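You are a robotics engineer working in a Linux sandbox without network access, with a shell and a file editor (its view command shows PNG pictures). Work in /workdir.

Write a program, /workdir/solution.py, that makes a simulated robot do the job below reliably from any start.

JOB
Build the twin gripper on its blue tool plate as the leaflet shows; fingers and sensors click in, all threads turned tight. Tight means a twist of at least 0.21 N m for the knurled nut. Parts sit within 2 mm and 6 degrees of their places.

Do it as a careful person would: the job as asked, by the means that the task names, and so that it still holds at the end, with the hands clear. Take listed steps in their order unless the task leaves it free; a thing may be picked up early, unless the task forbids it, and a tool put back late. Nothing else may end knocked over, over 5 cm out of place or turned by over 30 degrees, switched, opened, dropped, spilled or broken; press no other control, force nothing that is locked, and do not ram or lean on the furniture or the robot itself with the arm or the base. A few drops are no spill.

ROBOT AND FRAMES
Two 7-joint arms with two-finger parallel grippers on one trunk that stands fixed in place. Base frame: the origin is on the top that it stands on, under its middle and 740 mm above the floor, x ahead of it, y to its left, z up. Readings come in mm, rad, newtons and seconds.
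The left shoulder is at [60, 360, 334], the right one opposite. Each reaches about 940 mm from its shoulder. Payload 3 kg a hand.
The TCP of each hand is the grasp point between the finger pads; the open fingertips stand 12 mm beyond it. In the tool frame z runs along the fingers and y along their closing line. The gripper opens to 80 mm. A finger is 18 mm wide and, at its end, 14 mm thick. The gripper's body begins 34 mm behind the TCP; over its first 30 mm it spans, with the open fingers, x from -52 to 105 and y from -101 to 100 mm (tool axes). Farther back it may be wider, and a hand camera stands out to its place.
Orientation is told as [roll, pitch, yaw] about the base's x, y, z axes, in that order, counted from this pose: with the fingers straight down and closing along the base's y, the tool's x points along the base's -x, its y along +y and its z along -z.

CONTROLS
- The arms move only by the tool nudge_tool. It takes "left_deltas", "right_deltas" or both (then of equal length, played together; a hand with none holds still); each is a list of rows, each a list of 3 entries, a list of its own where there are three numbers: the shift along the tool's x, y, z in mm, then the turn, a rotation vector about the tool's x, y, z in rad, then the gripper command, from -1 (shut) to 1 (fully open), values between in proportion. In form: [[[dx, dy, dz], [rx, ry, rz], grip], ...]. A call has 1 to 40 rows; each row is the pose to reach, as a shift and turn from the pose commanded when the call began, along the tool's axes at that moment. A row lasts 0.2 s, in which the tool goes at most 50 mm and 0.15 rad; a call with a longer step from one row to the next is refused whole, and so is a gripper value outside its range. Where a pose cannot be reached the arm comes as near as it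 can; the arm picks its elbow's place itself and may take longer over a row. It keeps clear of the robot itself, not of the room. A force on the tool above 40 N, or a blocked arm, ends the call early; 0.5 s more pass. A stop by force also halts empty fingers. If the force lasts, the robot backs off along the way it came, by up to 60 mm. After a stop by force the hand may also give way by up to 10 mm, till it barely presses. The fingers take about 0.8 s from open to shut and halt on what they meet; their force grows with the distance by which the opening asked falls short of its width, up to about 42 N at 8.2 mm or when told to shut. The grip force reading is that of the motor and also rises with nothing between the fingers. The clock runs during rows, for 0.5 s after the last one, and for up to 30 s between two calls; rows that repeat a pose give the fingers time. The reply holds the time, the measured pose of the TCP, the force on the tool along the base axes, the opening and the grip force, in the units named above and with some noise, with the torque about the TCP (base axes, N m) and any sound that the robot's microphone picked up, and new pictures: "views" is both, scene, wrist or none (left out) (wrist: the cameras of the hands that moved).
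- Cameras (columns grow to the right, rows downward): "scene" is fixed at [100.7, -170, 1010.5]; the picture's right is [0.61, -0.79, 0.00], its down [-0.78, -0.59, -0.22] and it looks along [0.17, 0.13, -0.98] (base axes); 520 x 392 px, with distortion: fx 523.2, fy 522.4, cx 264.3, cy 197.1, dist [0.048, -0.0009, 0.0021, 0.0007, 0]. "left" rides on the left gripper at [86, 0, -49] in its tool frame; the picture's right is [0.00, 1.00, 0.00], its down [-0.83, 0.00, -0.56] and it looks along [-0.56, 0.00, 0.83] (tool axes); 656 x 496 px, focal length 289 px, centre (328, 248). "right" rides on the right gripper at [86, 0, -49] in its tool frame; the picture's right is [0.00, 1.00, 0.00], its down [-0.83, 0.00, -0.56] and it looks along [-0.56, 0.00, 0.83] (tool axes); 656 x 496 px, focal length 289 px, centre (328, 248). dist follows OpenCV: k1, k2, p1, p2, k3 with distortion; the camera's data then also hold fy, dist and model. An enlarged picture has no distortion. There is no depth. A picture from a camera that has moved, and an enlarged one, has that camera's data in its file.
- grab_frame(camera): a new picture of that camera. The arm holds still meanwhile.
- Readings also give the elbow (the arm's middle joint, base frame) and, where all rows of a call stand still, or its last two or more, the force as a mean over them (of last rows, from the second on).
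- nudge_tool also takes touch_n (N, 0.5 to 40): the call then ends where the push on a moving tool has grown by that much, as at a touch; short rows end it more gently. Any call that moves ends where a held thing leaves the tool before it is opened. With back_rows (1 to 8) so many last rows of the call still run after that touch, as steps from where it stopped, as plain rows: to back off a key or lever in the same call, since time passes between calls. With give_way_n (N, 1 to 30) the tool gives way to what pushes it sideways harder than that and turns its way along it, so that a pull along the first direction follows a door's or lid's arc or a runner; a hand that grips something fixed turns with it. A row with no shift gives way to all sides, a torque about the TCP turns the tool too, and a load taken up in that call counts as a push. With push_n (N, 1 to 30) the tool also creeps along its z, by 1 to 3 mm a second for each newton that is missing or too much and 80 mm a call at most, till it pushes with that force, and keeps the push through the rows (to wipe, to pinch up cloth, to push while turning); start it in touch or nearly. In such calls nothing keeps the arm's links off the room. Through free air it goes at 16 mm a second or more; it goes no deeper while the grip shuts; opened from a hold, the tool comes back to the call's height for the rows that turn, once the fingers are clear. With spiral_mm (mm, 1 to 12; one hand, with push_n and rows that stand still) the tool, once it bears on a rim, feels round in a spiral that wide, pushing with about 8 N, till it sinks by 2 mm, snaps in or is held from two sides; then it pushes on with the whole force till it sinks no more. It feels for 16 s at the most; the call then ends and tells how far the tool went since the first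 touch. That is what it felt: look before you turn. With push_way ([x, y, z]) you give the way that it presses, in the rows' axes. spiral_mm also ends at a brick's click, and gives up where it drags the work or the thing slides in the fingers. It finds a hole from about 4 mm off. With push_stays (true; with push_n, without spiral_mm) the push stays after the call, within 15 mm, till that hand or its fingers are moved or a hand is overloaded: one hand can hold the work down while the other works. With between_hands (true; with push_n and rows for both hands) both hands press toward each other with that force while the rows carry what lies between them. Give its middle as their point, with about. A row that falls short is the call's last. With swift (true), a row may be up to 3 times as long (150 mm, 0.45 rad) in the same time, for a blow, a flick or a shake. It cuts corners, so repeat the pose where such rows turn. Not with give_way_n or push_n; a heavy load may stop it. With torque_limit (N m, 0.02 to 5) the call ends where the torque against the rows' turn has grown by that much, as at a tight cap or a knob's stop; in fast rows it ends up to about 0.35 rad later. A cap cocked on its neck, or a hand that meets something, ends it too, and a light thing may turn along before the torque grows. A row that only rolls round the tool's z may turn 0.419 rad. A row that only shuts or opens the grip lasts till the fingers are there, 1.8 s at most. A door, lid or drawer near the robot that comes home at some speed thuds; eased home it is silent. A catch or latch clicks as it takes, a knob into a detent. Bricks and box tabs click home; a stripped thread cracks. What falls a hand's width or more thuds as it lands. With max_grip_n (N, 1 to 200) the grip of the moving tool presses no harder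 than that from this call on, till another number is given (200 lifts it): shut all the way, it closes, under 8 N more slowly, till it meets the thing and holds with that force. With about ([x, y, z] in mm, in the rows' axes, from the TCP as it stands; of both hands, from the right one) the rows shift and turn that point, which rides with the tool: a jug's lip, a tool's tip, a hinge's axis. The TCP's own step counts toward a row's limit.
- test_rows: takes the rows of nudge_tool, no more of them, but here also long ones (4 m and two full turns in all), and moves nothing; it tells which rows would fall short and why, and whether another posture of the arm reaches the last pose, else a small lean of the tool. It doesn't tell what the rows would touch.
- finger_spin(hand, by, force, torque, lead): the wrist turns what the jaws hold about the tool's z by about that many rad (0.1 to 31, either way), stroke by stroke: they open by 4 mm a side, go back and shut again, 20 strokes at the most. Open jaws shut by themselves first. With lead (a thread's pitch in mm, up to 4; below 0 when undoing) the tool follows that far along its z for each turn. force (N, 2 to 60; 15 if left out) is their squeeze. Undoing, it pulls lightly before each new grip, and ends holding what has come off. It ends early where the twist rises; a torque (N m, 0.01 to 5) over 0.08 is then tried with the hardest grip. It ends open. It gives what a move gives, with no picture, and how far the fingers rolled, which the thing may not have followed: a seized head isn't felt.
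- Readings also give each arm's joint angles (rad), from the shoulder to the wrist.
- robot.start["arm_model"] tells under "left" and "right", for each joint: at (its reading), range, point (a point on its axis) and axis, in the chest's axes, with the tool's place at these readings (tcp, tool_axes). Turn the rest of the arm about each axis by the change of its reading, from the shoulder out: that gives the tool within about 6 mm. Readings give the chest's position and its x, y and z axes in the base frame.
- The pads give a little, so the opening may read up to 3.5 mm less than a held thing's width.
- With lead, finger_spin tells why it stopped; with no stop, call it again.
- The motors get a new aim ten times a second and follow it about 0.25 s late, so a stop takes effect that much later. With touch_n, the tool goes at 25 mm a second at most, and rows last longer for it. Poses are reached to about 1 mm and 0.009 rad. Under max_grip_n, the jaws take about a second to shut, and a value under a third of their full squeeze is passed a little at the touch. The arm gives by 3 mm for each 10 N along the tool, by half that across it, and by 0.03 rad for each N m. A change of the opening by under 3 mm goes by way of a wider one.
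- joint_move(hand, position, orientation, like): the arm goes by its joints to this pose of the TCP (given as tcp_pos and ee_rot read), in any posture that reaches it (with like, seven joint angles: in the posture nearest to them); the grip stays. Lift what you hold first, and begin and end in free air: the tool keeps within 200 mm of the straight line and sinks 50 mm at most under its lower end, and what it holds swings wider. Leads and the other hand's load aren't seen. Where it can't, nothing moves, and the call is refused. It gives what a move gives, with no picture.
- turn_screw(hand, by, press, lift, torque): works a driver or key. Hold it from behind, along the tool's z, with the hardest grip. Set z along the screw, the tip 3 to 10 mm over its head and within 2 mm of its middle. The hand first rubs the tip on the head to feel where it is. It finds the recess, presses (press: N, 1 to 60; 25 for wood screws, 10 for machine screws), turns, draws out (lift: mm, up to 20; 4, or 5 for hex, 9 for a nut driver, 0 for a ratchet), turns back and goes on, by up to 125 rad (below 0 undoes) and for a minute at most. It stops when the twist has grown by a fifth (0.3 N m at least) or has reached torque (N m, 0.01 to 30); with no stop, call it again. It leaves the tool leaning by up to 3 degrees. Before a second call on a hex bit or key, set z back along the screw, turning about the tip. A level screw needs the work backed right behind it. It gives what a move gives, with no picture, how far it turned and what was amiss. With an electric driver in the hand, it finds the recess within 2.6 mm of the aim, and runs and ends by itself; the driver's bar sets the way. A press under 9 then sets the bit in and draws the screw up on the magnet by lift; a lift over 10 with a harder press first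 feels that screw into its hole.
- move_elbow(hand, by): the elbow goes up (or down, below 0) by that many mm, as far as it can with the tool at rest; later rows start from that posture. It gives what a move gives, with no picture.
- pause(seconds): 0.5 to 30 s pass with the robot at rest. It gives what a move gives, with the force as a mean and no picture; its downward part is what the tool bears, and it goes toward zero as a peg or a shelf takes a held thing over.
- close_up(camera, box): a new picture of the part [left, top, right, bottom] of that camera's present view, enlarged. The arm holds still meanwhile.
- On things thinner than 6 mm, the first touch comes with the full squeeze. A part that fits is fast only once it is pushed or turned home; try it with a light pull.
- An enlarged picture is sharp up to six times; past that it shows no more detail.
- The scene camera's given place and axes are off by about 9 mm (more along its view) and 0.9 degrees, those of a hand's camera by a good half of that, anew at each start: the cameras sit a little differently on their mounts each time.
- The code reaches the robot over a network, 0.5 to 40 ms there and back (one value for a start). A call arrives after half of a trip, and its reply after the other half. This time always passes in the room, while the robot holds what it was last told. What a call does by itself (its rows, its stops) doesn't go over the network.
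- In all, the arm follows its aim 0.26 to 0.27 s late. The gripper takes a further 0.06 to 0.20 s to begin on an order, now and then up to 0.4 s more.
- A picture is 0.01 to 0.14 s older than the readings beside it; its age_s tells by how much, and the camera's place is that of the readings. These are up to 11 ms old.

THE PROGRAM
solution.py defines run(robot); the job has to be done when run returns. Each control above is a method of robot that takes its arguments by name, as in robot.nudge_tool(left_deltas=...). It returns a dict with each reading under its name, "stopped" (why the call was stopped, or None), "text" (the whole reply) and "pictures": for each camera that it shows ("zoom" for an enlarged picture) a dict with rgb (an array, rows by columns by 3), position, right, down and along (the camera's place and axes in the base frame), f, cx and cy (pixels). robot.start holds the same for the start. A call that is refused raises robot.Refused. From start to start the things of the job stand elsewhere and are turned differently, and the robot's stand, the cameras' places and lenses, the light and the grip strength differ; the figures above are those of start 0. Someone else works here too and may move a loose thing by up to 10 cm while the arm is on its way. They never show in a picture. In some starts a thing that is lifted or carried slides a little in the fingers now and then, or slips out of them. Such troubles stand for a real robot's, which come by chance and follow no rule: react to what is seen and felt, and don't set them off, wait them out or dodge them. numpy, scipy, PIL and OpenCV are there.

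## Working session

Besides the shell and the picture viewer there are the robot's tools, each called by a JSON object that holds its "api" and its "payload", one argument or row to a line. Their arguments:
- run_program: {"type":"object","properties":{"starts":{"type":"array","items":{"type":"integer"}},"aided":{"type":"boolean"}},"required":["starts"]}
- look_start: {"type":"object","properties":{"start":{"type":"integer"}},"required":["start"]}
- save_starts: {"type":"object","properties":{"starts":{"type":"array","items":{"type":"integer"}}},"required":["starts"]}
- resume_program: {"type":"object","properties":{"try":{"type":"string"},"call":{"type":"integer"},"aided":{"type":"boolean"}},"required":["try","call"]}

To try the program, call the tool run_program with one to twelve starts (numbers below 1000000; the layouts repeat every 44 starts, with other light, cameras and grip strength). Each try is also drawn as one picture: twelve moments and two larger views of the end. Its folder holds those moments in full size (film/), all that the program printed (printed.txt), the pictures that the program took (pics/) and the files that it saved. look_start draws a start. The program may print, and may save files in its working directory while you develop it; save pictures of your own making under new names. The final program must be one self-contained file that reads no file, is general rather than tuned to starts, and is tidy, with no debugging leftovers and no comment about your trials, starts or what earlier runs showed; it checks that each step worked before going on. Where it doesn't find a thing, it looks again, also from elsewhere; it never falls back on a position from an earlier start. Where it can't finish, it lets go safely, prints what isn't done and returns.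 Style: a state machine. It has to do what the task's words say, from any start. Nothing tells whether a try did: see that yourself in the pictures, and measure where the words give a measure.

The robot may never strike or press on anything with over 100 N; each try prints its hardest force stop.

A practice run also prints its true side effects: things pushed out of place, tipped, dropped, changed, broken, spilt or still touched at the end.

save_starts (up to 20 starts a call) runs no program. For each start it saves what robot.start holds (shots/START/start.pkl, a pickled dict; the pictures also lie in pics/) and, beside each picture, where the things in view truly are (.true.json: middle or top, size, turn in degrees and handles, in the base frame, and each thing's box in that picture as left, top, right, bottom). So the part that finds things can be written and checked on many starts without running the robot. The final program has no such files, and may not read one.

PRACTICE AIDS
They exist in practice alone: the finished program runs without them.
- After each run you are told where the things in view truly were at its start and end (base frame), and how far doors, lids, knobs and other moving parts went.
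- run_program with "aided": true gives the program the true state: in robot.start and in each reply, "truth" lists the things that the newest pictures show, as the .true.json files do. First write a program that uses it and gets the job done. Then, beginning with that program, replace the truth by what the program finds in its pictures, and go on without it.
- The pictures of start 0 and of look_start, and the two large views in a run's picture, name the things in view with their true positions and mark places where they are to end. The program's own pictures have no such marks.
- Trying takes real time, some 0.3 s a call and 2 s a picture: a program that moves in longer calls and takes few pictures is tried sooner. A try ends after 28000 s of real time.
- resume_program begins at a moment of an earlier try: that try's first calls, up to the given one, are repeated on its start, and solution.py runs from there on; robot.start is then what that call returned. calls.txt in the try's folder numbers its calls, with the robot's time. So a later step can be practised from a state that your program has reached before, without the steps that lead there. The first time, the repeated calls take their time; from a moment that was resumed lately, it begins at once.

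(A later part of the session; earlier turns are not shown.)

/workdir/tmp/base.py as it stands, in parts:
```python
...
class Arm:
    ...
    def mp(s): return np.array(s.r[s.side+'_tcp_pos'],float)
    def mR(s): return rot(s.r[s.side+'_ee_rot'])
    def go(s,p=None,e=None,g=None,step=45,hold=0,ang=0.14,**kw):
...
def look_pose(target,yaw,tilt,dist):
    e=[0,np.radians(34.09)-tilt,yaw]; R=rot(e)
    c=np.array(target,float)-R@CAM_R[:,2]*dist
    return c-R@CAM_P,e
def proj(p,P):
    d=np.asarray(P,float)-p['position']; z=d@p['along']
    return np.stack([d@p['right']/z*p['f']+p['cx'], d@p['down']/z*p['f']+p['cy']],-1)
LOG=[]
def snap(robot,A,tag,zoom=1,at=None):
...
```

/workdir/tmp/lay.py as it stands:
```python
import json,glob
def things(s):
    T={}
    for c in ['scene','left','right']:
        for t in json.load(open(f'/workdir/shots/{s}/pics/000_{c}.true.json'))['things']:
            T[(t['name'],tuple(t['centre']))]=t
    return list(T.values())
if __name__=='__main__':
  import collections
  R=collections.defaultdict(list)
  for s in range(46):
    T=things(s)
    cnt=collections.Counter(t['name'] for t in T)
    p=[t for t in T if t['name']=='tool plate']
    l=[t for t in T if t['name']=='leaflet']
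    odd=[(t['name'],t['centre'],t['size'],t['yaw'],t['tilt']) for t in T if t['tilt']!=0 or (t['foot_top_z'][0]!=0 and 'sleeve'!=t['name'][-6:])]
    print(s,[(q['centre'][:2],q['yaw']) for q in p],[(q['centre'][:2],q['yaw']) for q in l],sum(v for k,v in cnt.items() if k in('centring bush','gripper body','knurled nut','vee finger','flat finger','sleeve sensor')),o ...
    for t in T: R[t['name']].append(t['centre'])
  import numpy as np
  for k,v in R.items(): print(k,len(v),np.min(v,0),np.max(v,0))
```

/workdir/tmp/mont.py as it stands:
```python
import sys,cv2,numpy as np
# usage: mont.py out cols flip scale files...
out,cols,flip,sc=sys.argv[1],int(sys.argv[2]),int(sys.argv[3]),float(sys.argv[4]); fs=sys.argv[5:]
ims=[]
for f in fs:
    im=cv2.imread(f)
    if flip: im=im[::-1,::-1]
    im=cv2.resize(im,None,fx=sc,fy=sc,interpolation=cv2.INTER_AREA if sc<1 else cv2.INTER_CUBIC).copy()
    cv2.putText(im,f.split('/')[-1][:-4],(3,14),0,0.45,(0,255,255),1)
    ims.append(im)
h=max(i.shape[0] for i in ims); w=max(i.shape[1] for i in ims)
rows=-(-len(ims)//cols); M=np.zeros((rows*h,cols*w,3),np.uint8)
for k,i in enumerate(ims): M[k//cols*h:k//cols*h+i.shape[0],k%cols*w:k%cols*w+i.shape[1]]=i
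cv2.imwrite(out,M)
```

View /workdir/tmp/a.png

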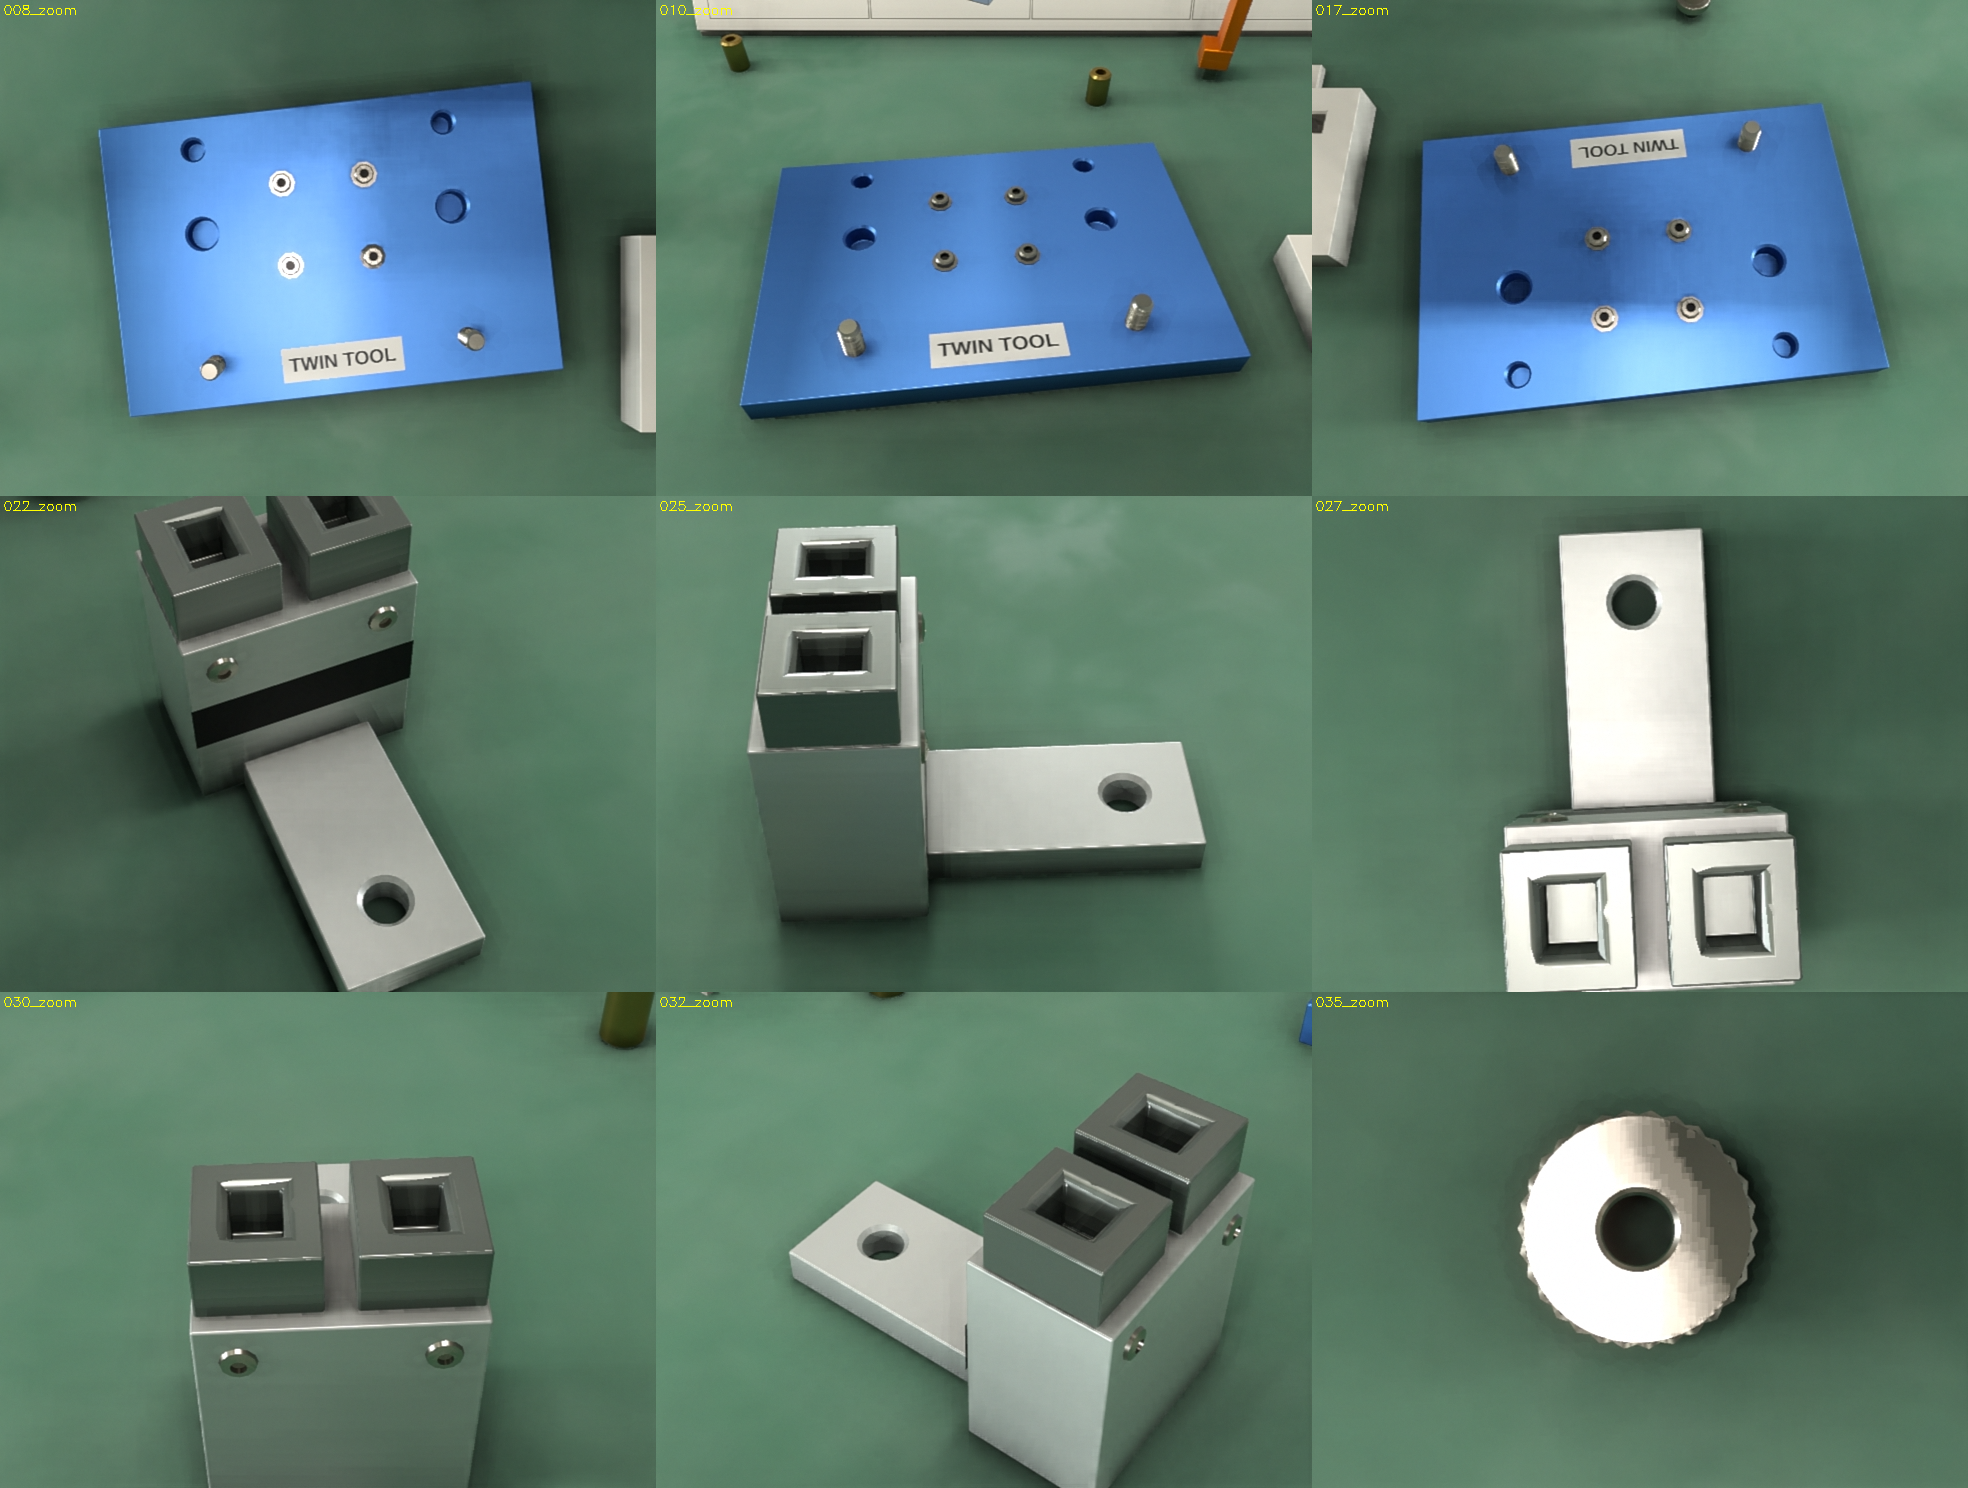

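View /workdir/tmp/b.png

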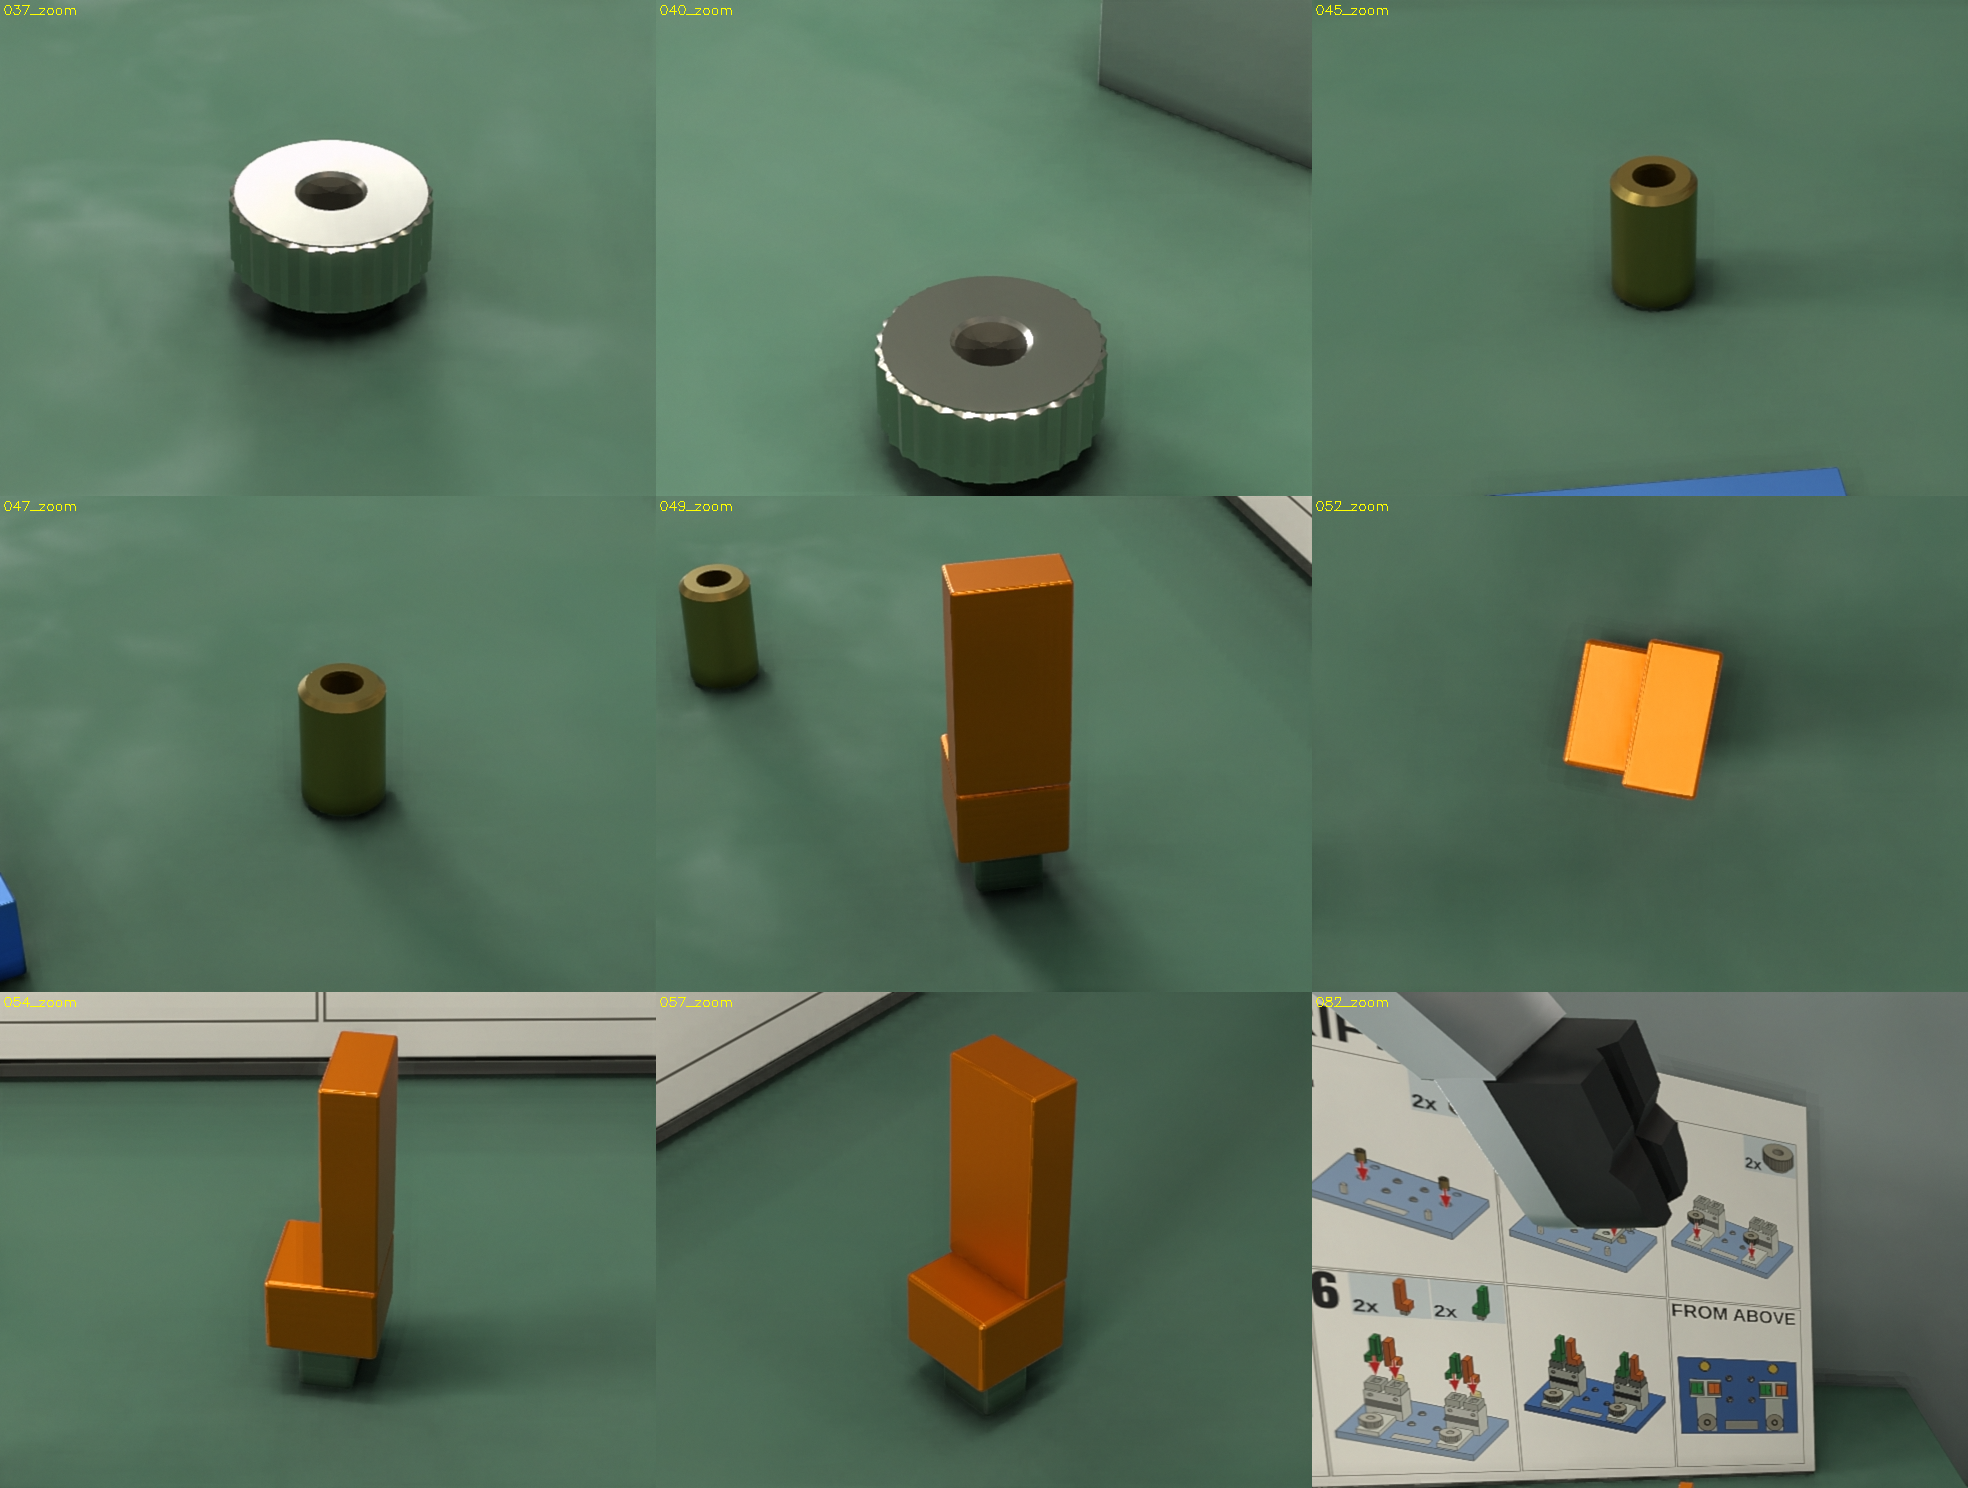

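```bash
cd /workdir
cat > tmp/kin.py <<'E'
import numpy as np
from scipy.spatial.transform import Rotation as Rot
R0=np.diag([-1.,1.,-1.])
def rot(rpy): return Rot.from_euler('xyz',rpy).as_matrix()@R0
def rpy(R): return Rot.from_matrix(R@R0).as_euler('xyz')
class Kin:
    def __init__(s,start,side):
        m=start['arm_model'][side]; C=np.array(start['chest axes']).T; c=np.array(start['chest position'])
        s.at=np.array(m['at']); s.lo,s.hi=np.array(m['range']).T
        s.pt=np.array(m['point'])@C.T+c; s.ax=np.array(m['axis'])@C.T; s.ax/=np.linalg.norm(s.ax,axis=1)[:,None]
        s.tcp=C@m['tcp']+c; s.R=C@np.array(m['tool_axes']).T
        s.K=np.array([np.cross(np.eye(3),a) for a in s.ax])
    def fk(s,q):
        q=np.atleast_2d(q); n=len(q); R=np.tile(np.eye(3),(n,1,1)); t=np.zeros((n,3)); P=[];A=[]
        for j in range(7):
            P.append(R@s.pt[j]+t); A.append(R@s.ax[j])
            d=(q[:,j]-s.at[j])[:,None,None]
            R=R@(np.eye(3)+np.sin(d)*s.K[j]+(1-np.cos(d))*(s.K[j]@s.K[j]))
            t=P[-1]-R@s.pt[j]
        return R@s.tcp+t,R@s.R,np.stack(P,1),np.stack(A,1)
    def ik(s,p,R,q0,fix=True,it=40):
        q=np.array(q0,float)
        for _ in range(it):
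            p1,R1,P,A=s.fk(q)
            e=np.r_[(p-p1[0])/300,Rot.from_matrix(R@R1[0].T).as_rotvec()]
            J=np.vstack([np.cross(A[0],p1[0]-P[0]).T/300,A[0].T])
            if fix: J[:,2]=0
            dq=J.T@np.linalg.solve(J@J.T+1e-3*np.eye(6),e); dq*=min(1,0.4/(abs(dq).max()+1e-9))
            q=np.clip(q+dq,s.lo+0.03,s.hi-0.03)
        return q,np.linalg.norm(e)
    def solve(s,p,R,side):
        sg=1 if side=='right' else -1
        az=np.arctan2(p[1]-s.pt[0][1],p[0]-s.pt[0][0]); yaw=np.arctan2(-R[1,0],-R[0,0])
        j7=(sg*(az-yaw)+3.93)%(2*np.pi)-3.93
        return s.ik(p,R,[sg*az,0,0,2.3,0,0.85,j7])
E
python3 - <<'E'
import sys,pickle,re; sys.path.insert(0,'tmp')
from kin import *
d=pickle.load(open('shots/0/start.pkl','rb')); k=Kin(d,'right')
log=pickle.load(open('runs/008_start0/log.pkl','rb'))
qs=[eval(l[l.rindex('['):]) for l in open('runs/008_start0/printed.txt') if not l.startswith('STOP')]
for l,q in zip(log[:22],qs):
    p,R,_,_=k.fk(q); print((p[0]-l['p']).round(1),Rot.from_matrix(R[0]@l['R'].T).as_rotvec().round(4),(l['R'].T@(l['pic']['position']-l['p'])).round(2),k.solve(l['p'],l['R'],'right')[0].round(2))
E
```

```text
[-0.4  0.4 -0. ] [-0.0009 -0.0012  0.0021] [ 86.76  -0.13 -48.87] [ 0.94 -0.13  0.    2.68  0.01  0.59  1.98]
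[-0.3  0.3 -0. ] [0.0003 0.0018 0.0009] [ 86.39   0.85 -49.1 ] [0.6  0.13 0.   2.29 0.34 1.24 0.4 ]
[-0.1 -0.4 -0.3] [-0.001   0.001  -0.0004] [ 86.09   0.86 -49.21] [ 0.98 -0.35  0.    2.94 -0.18  0.5   1.13]
[ 0.2  0.  -0. ] [0.0003 0.0006 0.0005] [ 85.43   0.58 -49.19] [ 0.76 -0.38  0.    2.93 -0.    0.59 -0.28]
[ 0.1 -0.  -0.3] [ 0.0014 -0.0006  0.0002] [ 85.32  -0.23 -48.85] [ 0.7  -0.23  0.    2.77 -0.12  0.62 -1.3 ]
[-0.5 -0.3 -0.7] [-0.0007  0.0009  0.0025] [ 85.74  -0.59 -49.09] [ 0.78 -0.22  0.    2.8  -0.44  0.43 -1.97]
[0.2 0.2 0.3] [0.     0.0001 0.0017] [ 85.3    0.12 -48.89] [ 0.43 -0.63  0.    3.01  0.27  0.69 -1.35]
[ 0.2 -0.8 -0.8] [-0.0005  0.0011 -0.0026] [ 85.45  -0.44 -49.07] [ 0.92  0.39  0.    1.98  0.02  0.78 -1.89]
[-0.1  0.1  0.4] [0.     0.0005 0.0009] [ 8.525e+01  4.000e-02 -4.900e+01] [ 0.93  0.18  0.    2.38  0.26  0.44 -0.87]
[-0.1 -0.5 -0.5] [-0.002  -0.0009  0.0003] [ 86.22   0.65 -48.69] [0.82 0.66 0.   1.54 0.43 1.4  0.65]
[ 0.1 -0.3 -0. ] [ 0.0008  0.0007 -0.0013] [ 86.28   0.61 -48.95] [ 1.15  0.26  0.    2.23 -0.32  0.6   1.41]
[0.2 0.6 0.7] [ 0.0002  0.0002 -0.0008] [ 86.7    0.31 -48.85] [ 1.16  0.47  0.    1.85 -0.22  0.91  2.05]
[-0.8  0.2 -0.5] [-0.0003 -0.      0.001 ] [ 86.46   0.69 -48.71] [0.96 0.41 0.   1.99 0.52 1.16 0.64]
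[-0.1 -0.2 -0.3] [-0.0009  0.0012 -0.0014] [ 85.26   0.22 -48.64] [ 1.19 -0.03  0.    2.76  1.11  0.15 -1.46]
[-0.5  0.6 -0. ] [0.0014 0.001  0.0004] [ 85.75   0.77 -48.72] [ 1.15  0.04  0.    2.68 -1.02  0.17  1.39]
[ 0.8 -0.5 -0.2] [-0.0001 -0.0009 -0.0016] [ 85.79   0.29 -49.39] [ 0.75  1.16  0.    0.64 -0.05  1.81  0.01]
[ 0.   0.1 -0.3] [ 0.0005 -0.0006  0.0004] [ 86.14   0.55 -48.8 ] [ 0.57 -0.21  0.    2.95 -1.04  0.21  1.58]
[0.4 0.4 0.2] [-0.0007 -0.0015 -0.0008] [ 85.37   0.47 -48.57] [ 0.32 -0.16  0.    2.87  0.95  0.37 -1.78]
[-0.5  0.4 -0.5] [-0.0007  0.0012  0.0015] [ 85.59   0.61 -48.65] [ 0.06 -0.18  0.    2.82  0.78  0.5  -1.84]
[-0.1  0.7 -0.3] [-0.0004  0.0006  0.0023] [ 86.17   1.25 -48.8 ] [0.25 0.37 0.   1.98 0.15 1.39 0.17]
[-0.   0.1 -0.3] [-0.0007  0.0001  0.0012] [ 85.99   0.49 -49.07] [ 0.34 -0.36  0.    3.01 -0.78  0.15  1.1 ]
[ 0.6 -0.5  0. ] [-0.0001  0.0001 -0.0013] [ 86.41   0.3  -49.54] [ 0.67 -0.03  0.    2.61 -0.58  0.67  2.05]
```

```bash
cd /workdir; cat >> tmp/base.py <<'E'
def jump(A,p,e):
    k=Kin(A.robot.start,A.side); q,err=k.solve(np.array(p,float),rot(e),A.side)
    if err>2e-3: print('no ik',p,e,q.round(2)); return False
    t0=A.r['t']; w=time.time()
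    try: A.r=A.robot.joint_move(hand=A.side,position=[float(v) for v in p],orientation=rpy(rot(e)).tolist(),like=q.tolist())
    except A.robot.Refused as x: print('refused',x); return False
    A.p=np.array(p,float); A.e=np.array(e,float)
    print('jump',round(A.r['t']-t0,1),round(time.time()-w,1),(A.mp()-p).round(1),Rot.from_matrix(A.mR()@rot(e).T).as_rotvec().round(3),q.round(2),(A.r[A.side+'_joint angles']-q).round(2),A.r['stopped'])
    return True
E
cat tmp/kin.py tmp/base.py > solution.py; cat >> solution.py <<'E'
def run(robot):
    L=Arm(robot,'left'); A=Arm(robot,'right')
    L.go([380,72,330]); jump(L,[300,600,330],[0,0,0]); print(L.r['text'])
    def view(A,tag,t,yaw,tilt,dist,zoom):
        p,e=look_pose(t,np.radians(yaw),np.radians(tilt),dist)
        if jump(A,p,e): snap(robot,A,tag,zoom)
    view(A,'mast',[0,0,150],150,70,420,1)
    view(A,'mast',[0,0,400],170,95,420,1)
    view(A,'sensor',[199,-53,29],90,0,260,6); view(A,'sensor',[199,-53,29],130,50,260,6); view(A,'sensor',[199,-53,29],170,60,260,6)
    view(A,'stands',[300,-300,20],150,40,300,2)
    view(A,'vee',[287,-414,27],150,50,260,6);view(A,'vee',[287,-414,27],190,50,260,6)
    jump(A,[300,-650,330],[0,0,0])
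    view(L,'stands',[300,-300,20],-90,45,300,2);view(L,'stands',[300,-300,20],-60,10,300,2)
    view(L,'vee',[287,-414,27],-90,45,260,6);view(L,'vee',[287,-414,27],-90,15,260,6)
    view(L,'base',[60,-360,150],-120,65,450,1)
    view(L,'holder',[315,405,30],-150,45,300,2);view(L,'holder',[315,405,30],-20,20,300,1)
    jump(L,[400,200,260],[0,0,0])
    for e in ([0,0,0],[0,0,-np.pi/2],[0,0,-np.pi]):
        L.go([400,200,260],e,hold=2)
        if e[2]==0: view(A,'hand',[400,200,300],90,88,400,2)
        else: snap(robot,A,'hand',2)
        LOG[-1]['other']=(L.mp(),L.mR(),L.r['left_grip_width'])
    L.go(g=-0.6,hold=5);snap(robot,A,'hand',6,at=[400,200,275]); LOG[-1]['other']=(L.mp(),L.mR(),L.r['left_grip_width'])
    L.go(e=[0,0,-np.pi/2],hold=2);snap(robot,A,'hand',6,at=[400,200,275]); LOG[-1]['other']=(L.mp(),L.mR(),L.r['left_grip_width'])
    L.go(e=[0,0,-np.pi/4],g=0.5,hold=5);snap(robot,A,'hand',6,at=[400,200,275]); LOG[-1]['other']=(L.mp(),L.mR(),L.r['left_grip_width'])
    pickle.dump(LOG,open('log.pkl','wb'))
E
```

```text
(no output)
```

{"api": "run_program", "payload": {
  "starts": [0],
  "aided": true
}}

```text
start 0: the program ran to its end; ended at 62 s after 42 calls; force stops 0; side effects: none; picture: runs/009_start0/film.png
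truly, at the start (base frame, mm): tool plate middle [330.0, -79.0, 14.0], turned -84.0 degrees; centring bush middle [449.0, -141.0, 10.0], turned -103.0 degrees; gripper body middle [140.0, 127.0, 29.0], turned 112.0 degrees; centring bush middle [481.0, 68.0, 10.0], turned -164.0 degrees; gripper body middle [379.0, 146.0, 29.0], turned 93.0 degrees; knurled nut middle [113.0, -68.0, 8.0], turned -145.0 degrees; vee finger middle [297.0, -308.0, 27.0], turned -135.0 degrees; flat finger middle [475.0, -211.0, 27.0], turned 79.0 degrees; sleeve sensor middle [199.0, -53.0, 29.0], turned 160.0 degrees; knurled nut middle [259.0, 119.0, 8.0], turned -48.0 degrees; vee finger middle [287.0, -414.0, 27.0], turned -153.0 degrees; flat finger middle [124.0, -11.0, 27.0], turned 6.0 degrees; sleeve sensor middle [196.0, -305.0, 29.0], turned 109.0 degrees; leaflet middle [612.0, -107.0, 133.0], turned -90.0 degrees; copper sleeve middle [337.0, 385.0, 39.0], turned 90.0 degrees; aluminium sleeve middle [293.0, 385.0, 39.0], turned 90.0 degrees
truly, at the end (base frame, mm): tool plate middle [330.0, -79.0, 14.0], turned -84.0 degrees; centring bush middle [449.0, -141.0, 10.0], turned -103.0 degrees; gripper body middle [140.0, 127.0, 29.0], turned 112.0 degrees; centring bush middle [481.0, 68.0, 10.0], turned -164.0 degrees; gripper body middle [379.0, 146.0, 29.0], turned 93.0 degrees; knurled nut middle [113.0, -68.0, 8.0], turned -145.0 degrees; vee finger middle [297.0, -308.0, 27.0], turned -135.0 degrees; sleeve sensor middle [199.0, -53.0, 29.0], turned 160.0 degrees; knurled nut middle [259.0, 119.0, 8.0], turned -48.0 degrees; flat finger middle [124.0, -11.0, 27.0], turned 6.0 degrees; sleeve sensor middle [196.0, -305.0, 29.0], turned 109.0 degrees; copper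 sleeve middle [337.0, 385.0, 39.0], turned 90.0 degrees; aluminium sleeve middle [293.0, 385.0, 39.0], turned 90.0 degrees; aluminium sleeve middle [337.0, 425.0, 39.0], turned 90.0 degrees; copper sleeve middle [293.0, 425.0, 39.0], turned 90.0 degrees; leaflet middle [612.0, -107.0, 133.0], turned -90.0 degrees
 0.2 ] stopped (right hand): the arm was blocked (forearm on something outside); the commanded pose is now the measured one
jump 1.9 2.1 [-0.5 -0.  -0.1] [ 0.001 -0.002  0.002] [ 0.5  -0.02  0.    2.    0.65  2.02 -2.45] [ 0.02 -0.   -0.02  0.   -0.   -0.   -0.  ] None
jump 3.9 3.9 [0.4 0.3 0.2] [-0.    -0.002  0.004] [ 1.27  0.03  0.    2.37 -0.17  1.32 -0.21] [-0.39  0.    0.39 -0.   -0.02  0.    0.01] None
jump 3.1 2.1 [0.4 0.3 0.2] [0. 0. 0.] [ 0.76 -0.44  0.    3.    0.49  0.62 -1.91] [ 0.01  0.   -0.02 -0.   -0.01 -0.    0.01] None
jump 1.7 1.3 [-0.1  0.6  0.5] [ 0.     0.003 -0.002] [ 0.7   0.01  0.    2.55  0.44  0.92 -2.59] [ 0.02  0.   -0.02 -0.    0.    0.   -0.  ] None
jump 1.8 1.6 [ 0.1 -0.3 -0. ] [ 0.002 -0.001 -0.002] [ 0.01 -0.43  0.    2.85  0.07  0.82 -2.66] [ 0.03  0.   -0.04  0.   -0.02 -0.    0.01] None
jump 1.4 0.8 [-0.1 -0.5  0.3] [-0.001 -0.001  0.004] [-0.34 -0.21  0.    2.73  0.06  0.89 -3.01] [ 0.03 -0.   -0.03  0.   -0.01 -0.    0.01] None
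jump 1.3 0.9 [-0.5  0.2  0.1] [0.001 0.004 0.003] [-0.08 -0.22  0.    2.75 -0.09  0.88 -3.33] [ 0.01  0.   -0.01 -0.   -0.    0.   -0.  ] None
jump 4.1 2.4 [-0.7  0.   0. ] [ 0.002 -0.004 -0.001] [-0.88 -0.53  0.    2.6   0.    1.07 -0.88] [ 0.04 -0.   -0.04  0.   -0.02  0.    0.02] None
jump 27.0 3.1 [ 0.5  0.2 -0.2] [ 0.001 -0.    -0.001] [ 1.15  0.24  0.    2.18  0.15  0.56 -0.55] [-0.02  0.    0.02 -0.   -0.01  0.    0.  ] None
no ik [ 303.20931669 -305.55869957  235.61937586] [0, np.float64(0.42044981680543403), np.float64(-1.0471975511965976)] [1.2  1.17 0.   0.41 0.07 1.97 0.17]
refused it found no way there; nothing moved
no ik [ 287.         -411.95416563  203.71961319] [0, np.float64(0.3331833542057176), np.float64(-1.5707963267948966)] [ 1.31  1.07  0.    0.7  -0.08  1.68 -0.26]
jump 2.0 1.6 [ 0.1 -0.3 -0.5] [-0.001 -0.003  0.002] [ 1.14 -0.34  0.    2.51  0.66  0.75 -1.39] [-0. -0.  0.  0. -0. -0.  0.] None
jump 3.2 2.5 [-0.1  0.1 -0.1] [-0.002 -0.004 -0.003] [-0.3  -0.24  0.    2.65  0.05  0.92 -2.95] [-0.01 -0.    0.01  0.    0.01 -0.   -0.01] None
jump 4.1 3.6 [ 0.2 -0.1 -0.4] [ 0.002 -0.001  0.003] [-0.15 -0.82  0.    2.98 -0.13  1.2  -0.44] [ 0.   -0.   -0.    0.   -0.    0.    0.01] None
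jump 2.0 1.5 [-0.1 -0.3  0.1] [-0.002  0.     0.   ] [ 0.44 -0.43  0.    2.71  0.    0.86  0.44] [ 0.01 -0.   -0.01  0.   -0.01 -0.    0.01] None
jump 19.0 1.8 [-0.2 -0.1 -0. ] [ 0.001  0.001 -0.   ] [ 0.37 -0.53  0.    2.7   1.17  0.96 -1.92] [-0.01  0.    0.01  0.    0.01  0.   -0.  ] None
```

```bash
cd /workdir; cat runs/009_start0/printed.txt | head -28;  f=(runs/009_start0/pics/0[0-9][1-9]*png runs/009_start0/pics/0[1-9]0*png); f=($(printf '%s\n' "${f[@]}" | sort)); echo ${#f[@]}; python3 tmp/mont.py tmp/a.png 4 1 0.75 ${f[@]:0:16}
```

```text
jump 2.9 2.8 [ 0.1  0.1 -0.4] [-0.004 -0.003 -0.002] [-0.78 -0.66  0.    2.69  0.    1.11 -0.78] [ 0.01  0.   -0.01 -0.   -0.   -0.    0.  ] None
t: 4.3
left_tcp_pos: [300.1, 600.1, 329.6]
left_ee_rot: [-0.004, -0.003, -0.002]
left_force: [-0.6, -0.8, 0.2]
left_moment: [0.02, -0.02, 0.01]
left_grip_width: 80.0
left_grasp_force: 0.1
left_joint angles: [-0.773, -0.66, -0.014, 2.693, -0.003, 1.108, -0.784]
left_elbow: [-32.7, 271.7, 634.1]
right_tcp_pos: [478.7, -471.3, 303.9]
right_ee_rot: [0.0, 0.0, 0.001]
right_force: [0.7, -0.5, -1.1]
right_moment: [-0.01, 0.03, -0.02]
right_grip_width: 80.0
right_grasp_force: 0.1
right_joint angles: [-0.279, -0.311, 0.017, 2.484, 0.007, 0.969, -0.265]
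right_elbow: [44.5, -354.2, 659.3]
chest position: [0.0, 0.0, 333.9]
chest axes: [[1.0, 0.0001, 0.0], [-0.0001, 1.0, 0.0], [0.0, 0.0, 1.0]]
jump 8.3 3.8 [ 36.3 -21.   -2.9] [-0.15  -0.002 -0.251] [ 0.49 -0.61  0.    2.74  0.53  1.41 -2.33] [-0.13  0.03  0.05 -0.03 -0.04 -0.04  0.2 ] stopped (right hand): the arm was blocked (forearm on something outside); the commanded pose is now the measured one
jump 1.9 2.1 [-0.5 -0.  -0.1] [ 0.001 -0.002  0.002] [ 0.5  -0.02  0.    2.    0.65  2.02 -2.45] [ 0.02 -0.   -0.02  0.   -0.   -0.   -0.  ] None
jump 3.9 3.9 [0.4 0.3 0.2] [-0.    -0.002  0.004] [ 1.27  0.03  0.    2.37 -0.17  1.32 -0.21] [-0.39  0.    0.39 -0.   -0.02  0.    0.01] None
jump 3.1 2.1 [0.4 0.3 0.2] [0. 0. 0.] [ 0.76 -0.44  0.    3.    0.49  0.62 -1.91] [ 0.01  0.   -0.02 -0.   -0.01 -0.    0.01] None
jump 1.7 1.3 [-0.1  0.6  0.5] [ 0.     0.003 -0.002] [ 0.7   0.01  0.    2.55  0.44  0.92 -2.59] [ 0.02  0.   -0.02 -0.    0.    0.   -0.  ] None
jump 1.8 1.6 [ 0.1 -0.3 -0. ] [ 0.002 -0.001 -0.002] [ 0.01 -0.43  0.    2.85  0.07  0.82 -2.66] [ 0.03  0.   -0.04  0.   -0.02 -0.    0.01] None
jump 1.4 0.8 [-0.1 -0.5  0.3] [-0.001 -0.001  0.004] [-0.34 -0.21  0.    2.73  0.06  0.89 -3.01] [ 0.03 -0.   -0.03  0.   -0.01 -0.    0.01] None
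jump 1.3 0.9 [-0.5  0.2  0.1] [0.001 0.004 0.003] [-0.08 -0.22  0.    2.75 -0.09  0.88 -3.33] [ 0.01  0.   -0.01 -0.   -0.    0.   -0.  ] None
18
```

View /workdir/tmp/a.png

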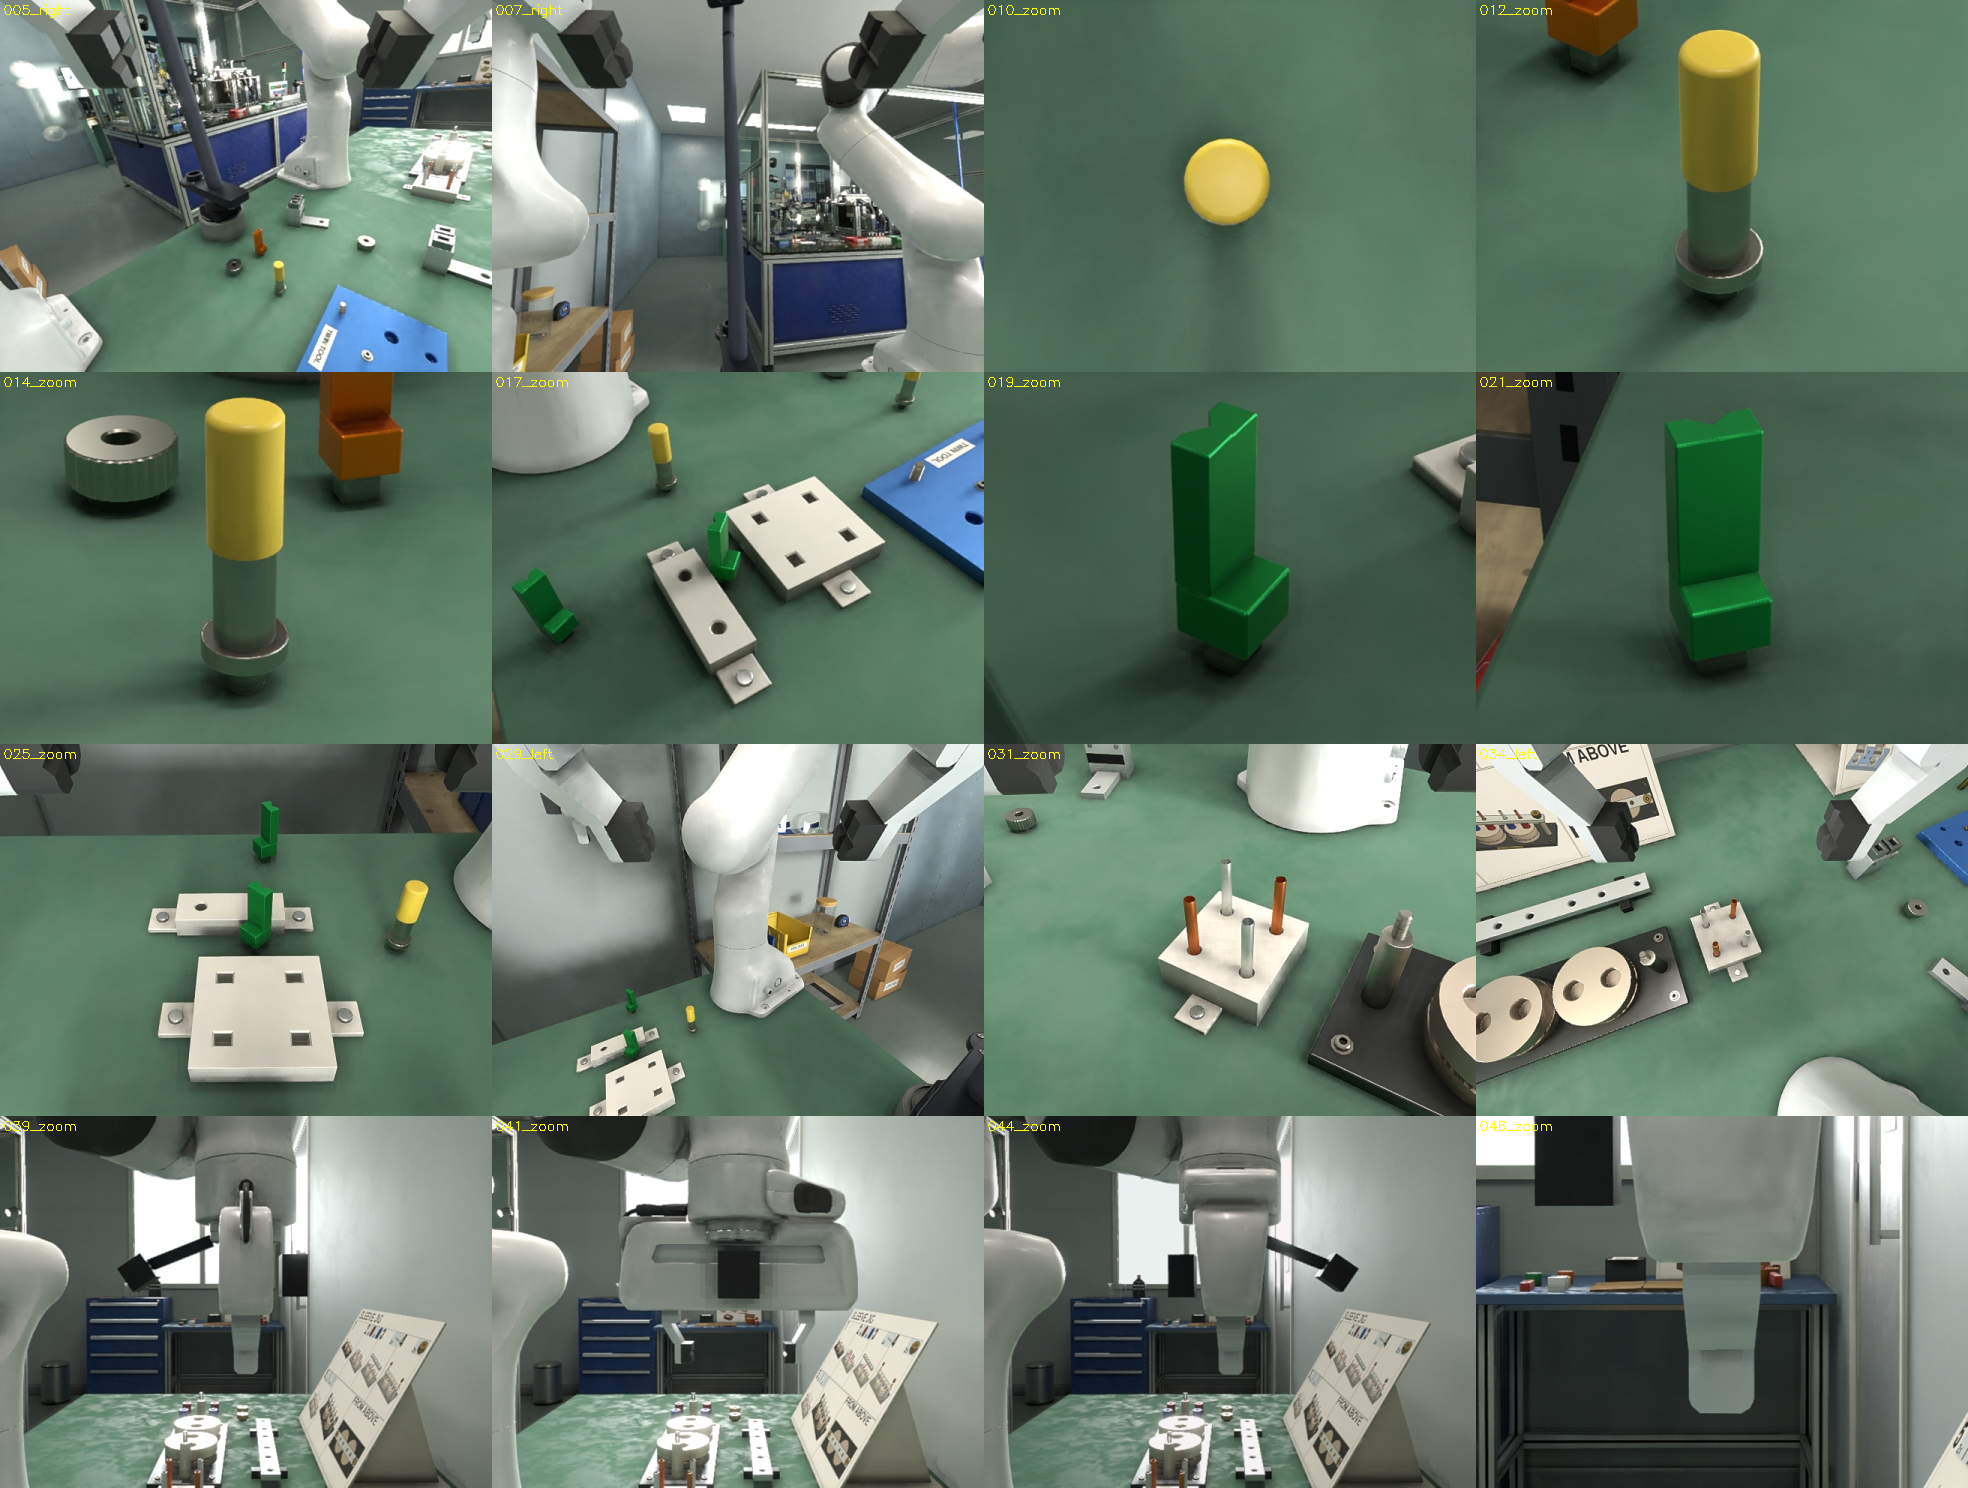

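```bash
cd /workdir; python3 - <<'E'
import sys,pickle,re; sys.path.insert(0,'tmp')
from kin import *
np.set_printoptions(suppress=True,linewidth=200)
d=pickle.load(open('shots/0/start.pkl','rb')); k=Kin(d,'right')
for q in ([0.36,-0.58,0.05,2.71,0.49,1.37,-2.13],[0.963,-0.391,-0.883,2.773,-0.267,0.822,0.674],[0.904,-0.426,-0.819,2.829,-0.316,0.798,0.787],[0.295, -0.632, 0.166, 3.014, 0.419, 0.716, -1.452],[0.002, -0.585, 0.737, 2.747, 0.183, 0.503, 0.572],[0.202, -0.518, 0.967, 2.908, 0.616, 0.59, 0.583],[0.845, -0.382, -0.592, 3.004, -1.203, 0.305, 1.386],[-0.344, -0.387, 0.009, 2.51, 0.003, 1.019, -0.339],[0.01,-0.43,0,2.85,0.07,0.82,-2.66]):
    p,R,P,A=k.fk(q); print(P[0,[2,3,4,6]].round(0).tolist(),p.round(0))
E
f=(runs/009_start0/pics/0*zoom.png); python3 tmp/mont.py tmp/a.png 3 1 1 ${f[@]: -6}
```

```text
[[-102.0, -421.0, 598.0], [-39.0, -393.0, 643.0], [302.0, -252.0, 509.0], [334.0, -197.0, 386.0]] [[ 290. -168.  301.]]
[[-9.0, -459.0, 626.0], [71.0, -456.0, 646.0], [352.0, -344.0, 394.0], [413.0, -305.0, 277.0]] [[ 395. -297.  179.]]
[[-21.0, -463.0, 622.0], [59.0, -460.0, 645.0], [334.0, -342.0, 391.0], [396.0, -301.0, 274.0]] [[ 380. -295.  176.]]
[[-118.0, -414.0, 589.0], [-60.0, -382.0, 637.0], [243.0, -268.0, 414.0], [330.0, -237.0, 311.0]] [[ 330. -218.  213.]]
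[[-114.0, -360.0, 597.0], [-64.0, -305.0, 631.0], [252.0, -154.0, 454.0], [366.0, -106.0, 389.0]] [[ 409. -106.  299.]]
[[-93.0, -391.0, 608.0], [-67.0, -317.0, 632.0], [159.0, -128.0, 371.0], [242.0, -80.0, 272.0]] [[253. -80. 173.]]
[[-18.0, -448.0, 627.0], [59.0, -431.0, 653.0], [275.0, -301.0, 352.0], [326.0, -213.0, 257.0]] [[ 359. -212.  163.]]
[[-52.0, -320.0, 627.0], [20.0, -345.0, 658.0], [369.0, -467.0, 526.0], [452.0, -496.0, 419.0]] [[ 452. -496.  319.]]
[[-72.0, -361.0, 621.0], [3.0, -361.0, 656.0], [319.0, -357.0, 422.0], [396.0, -355.0, 307.0]] [[ 386. -350.  207.]]
```

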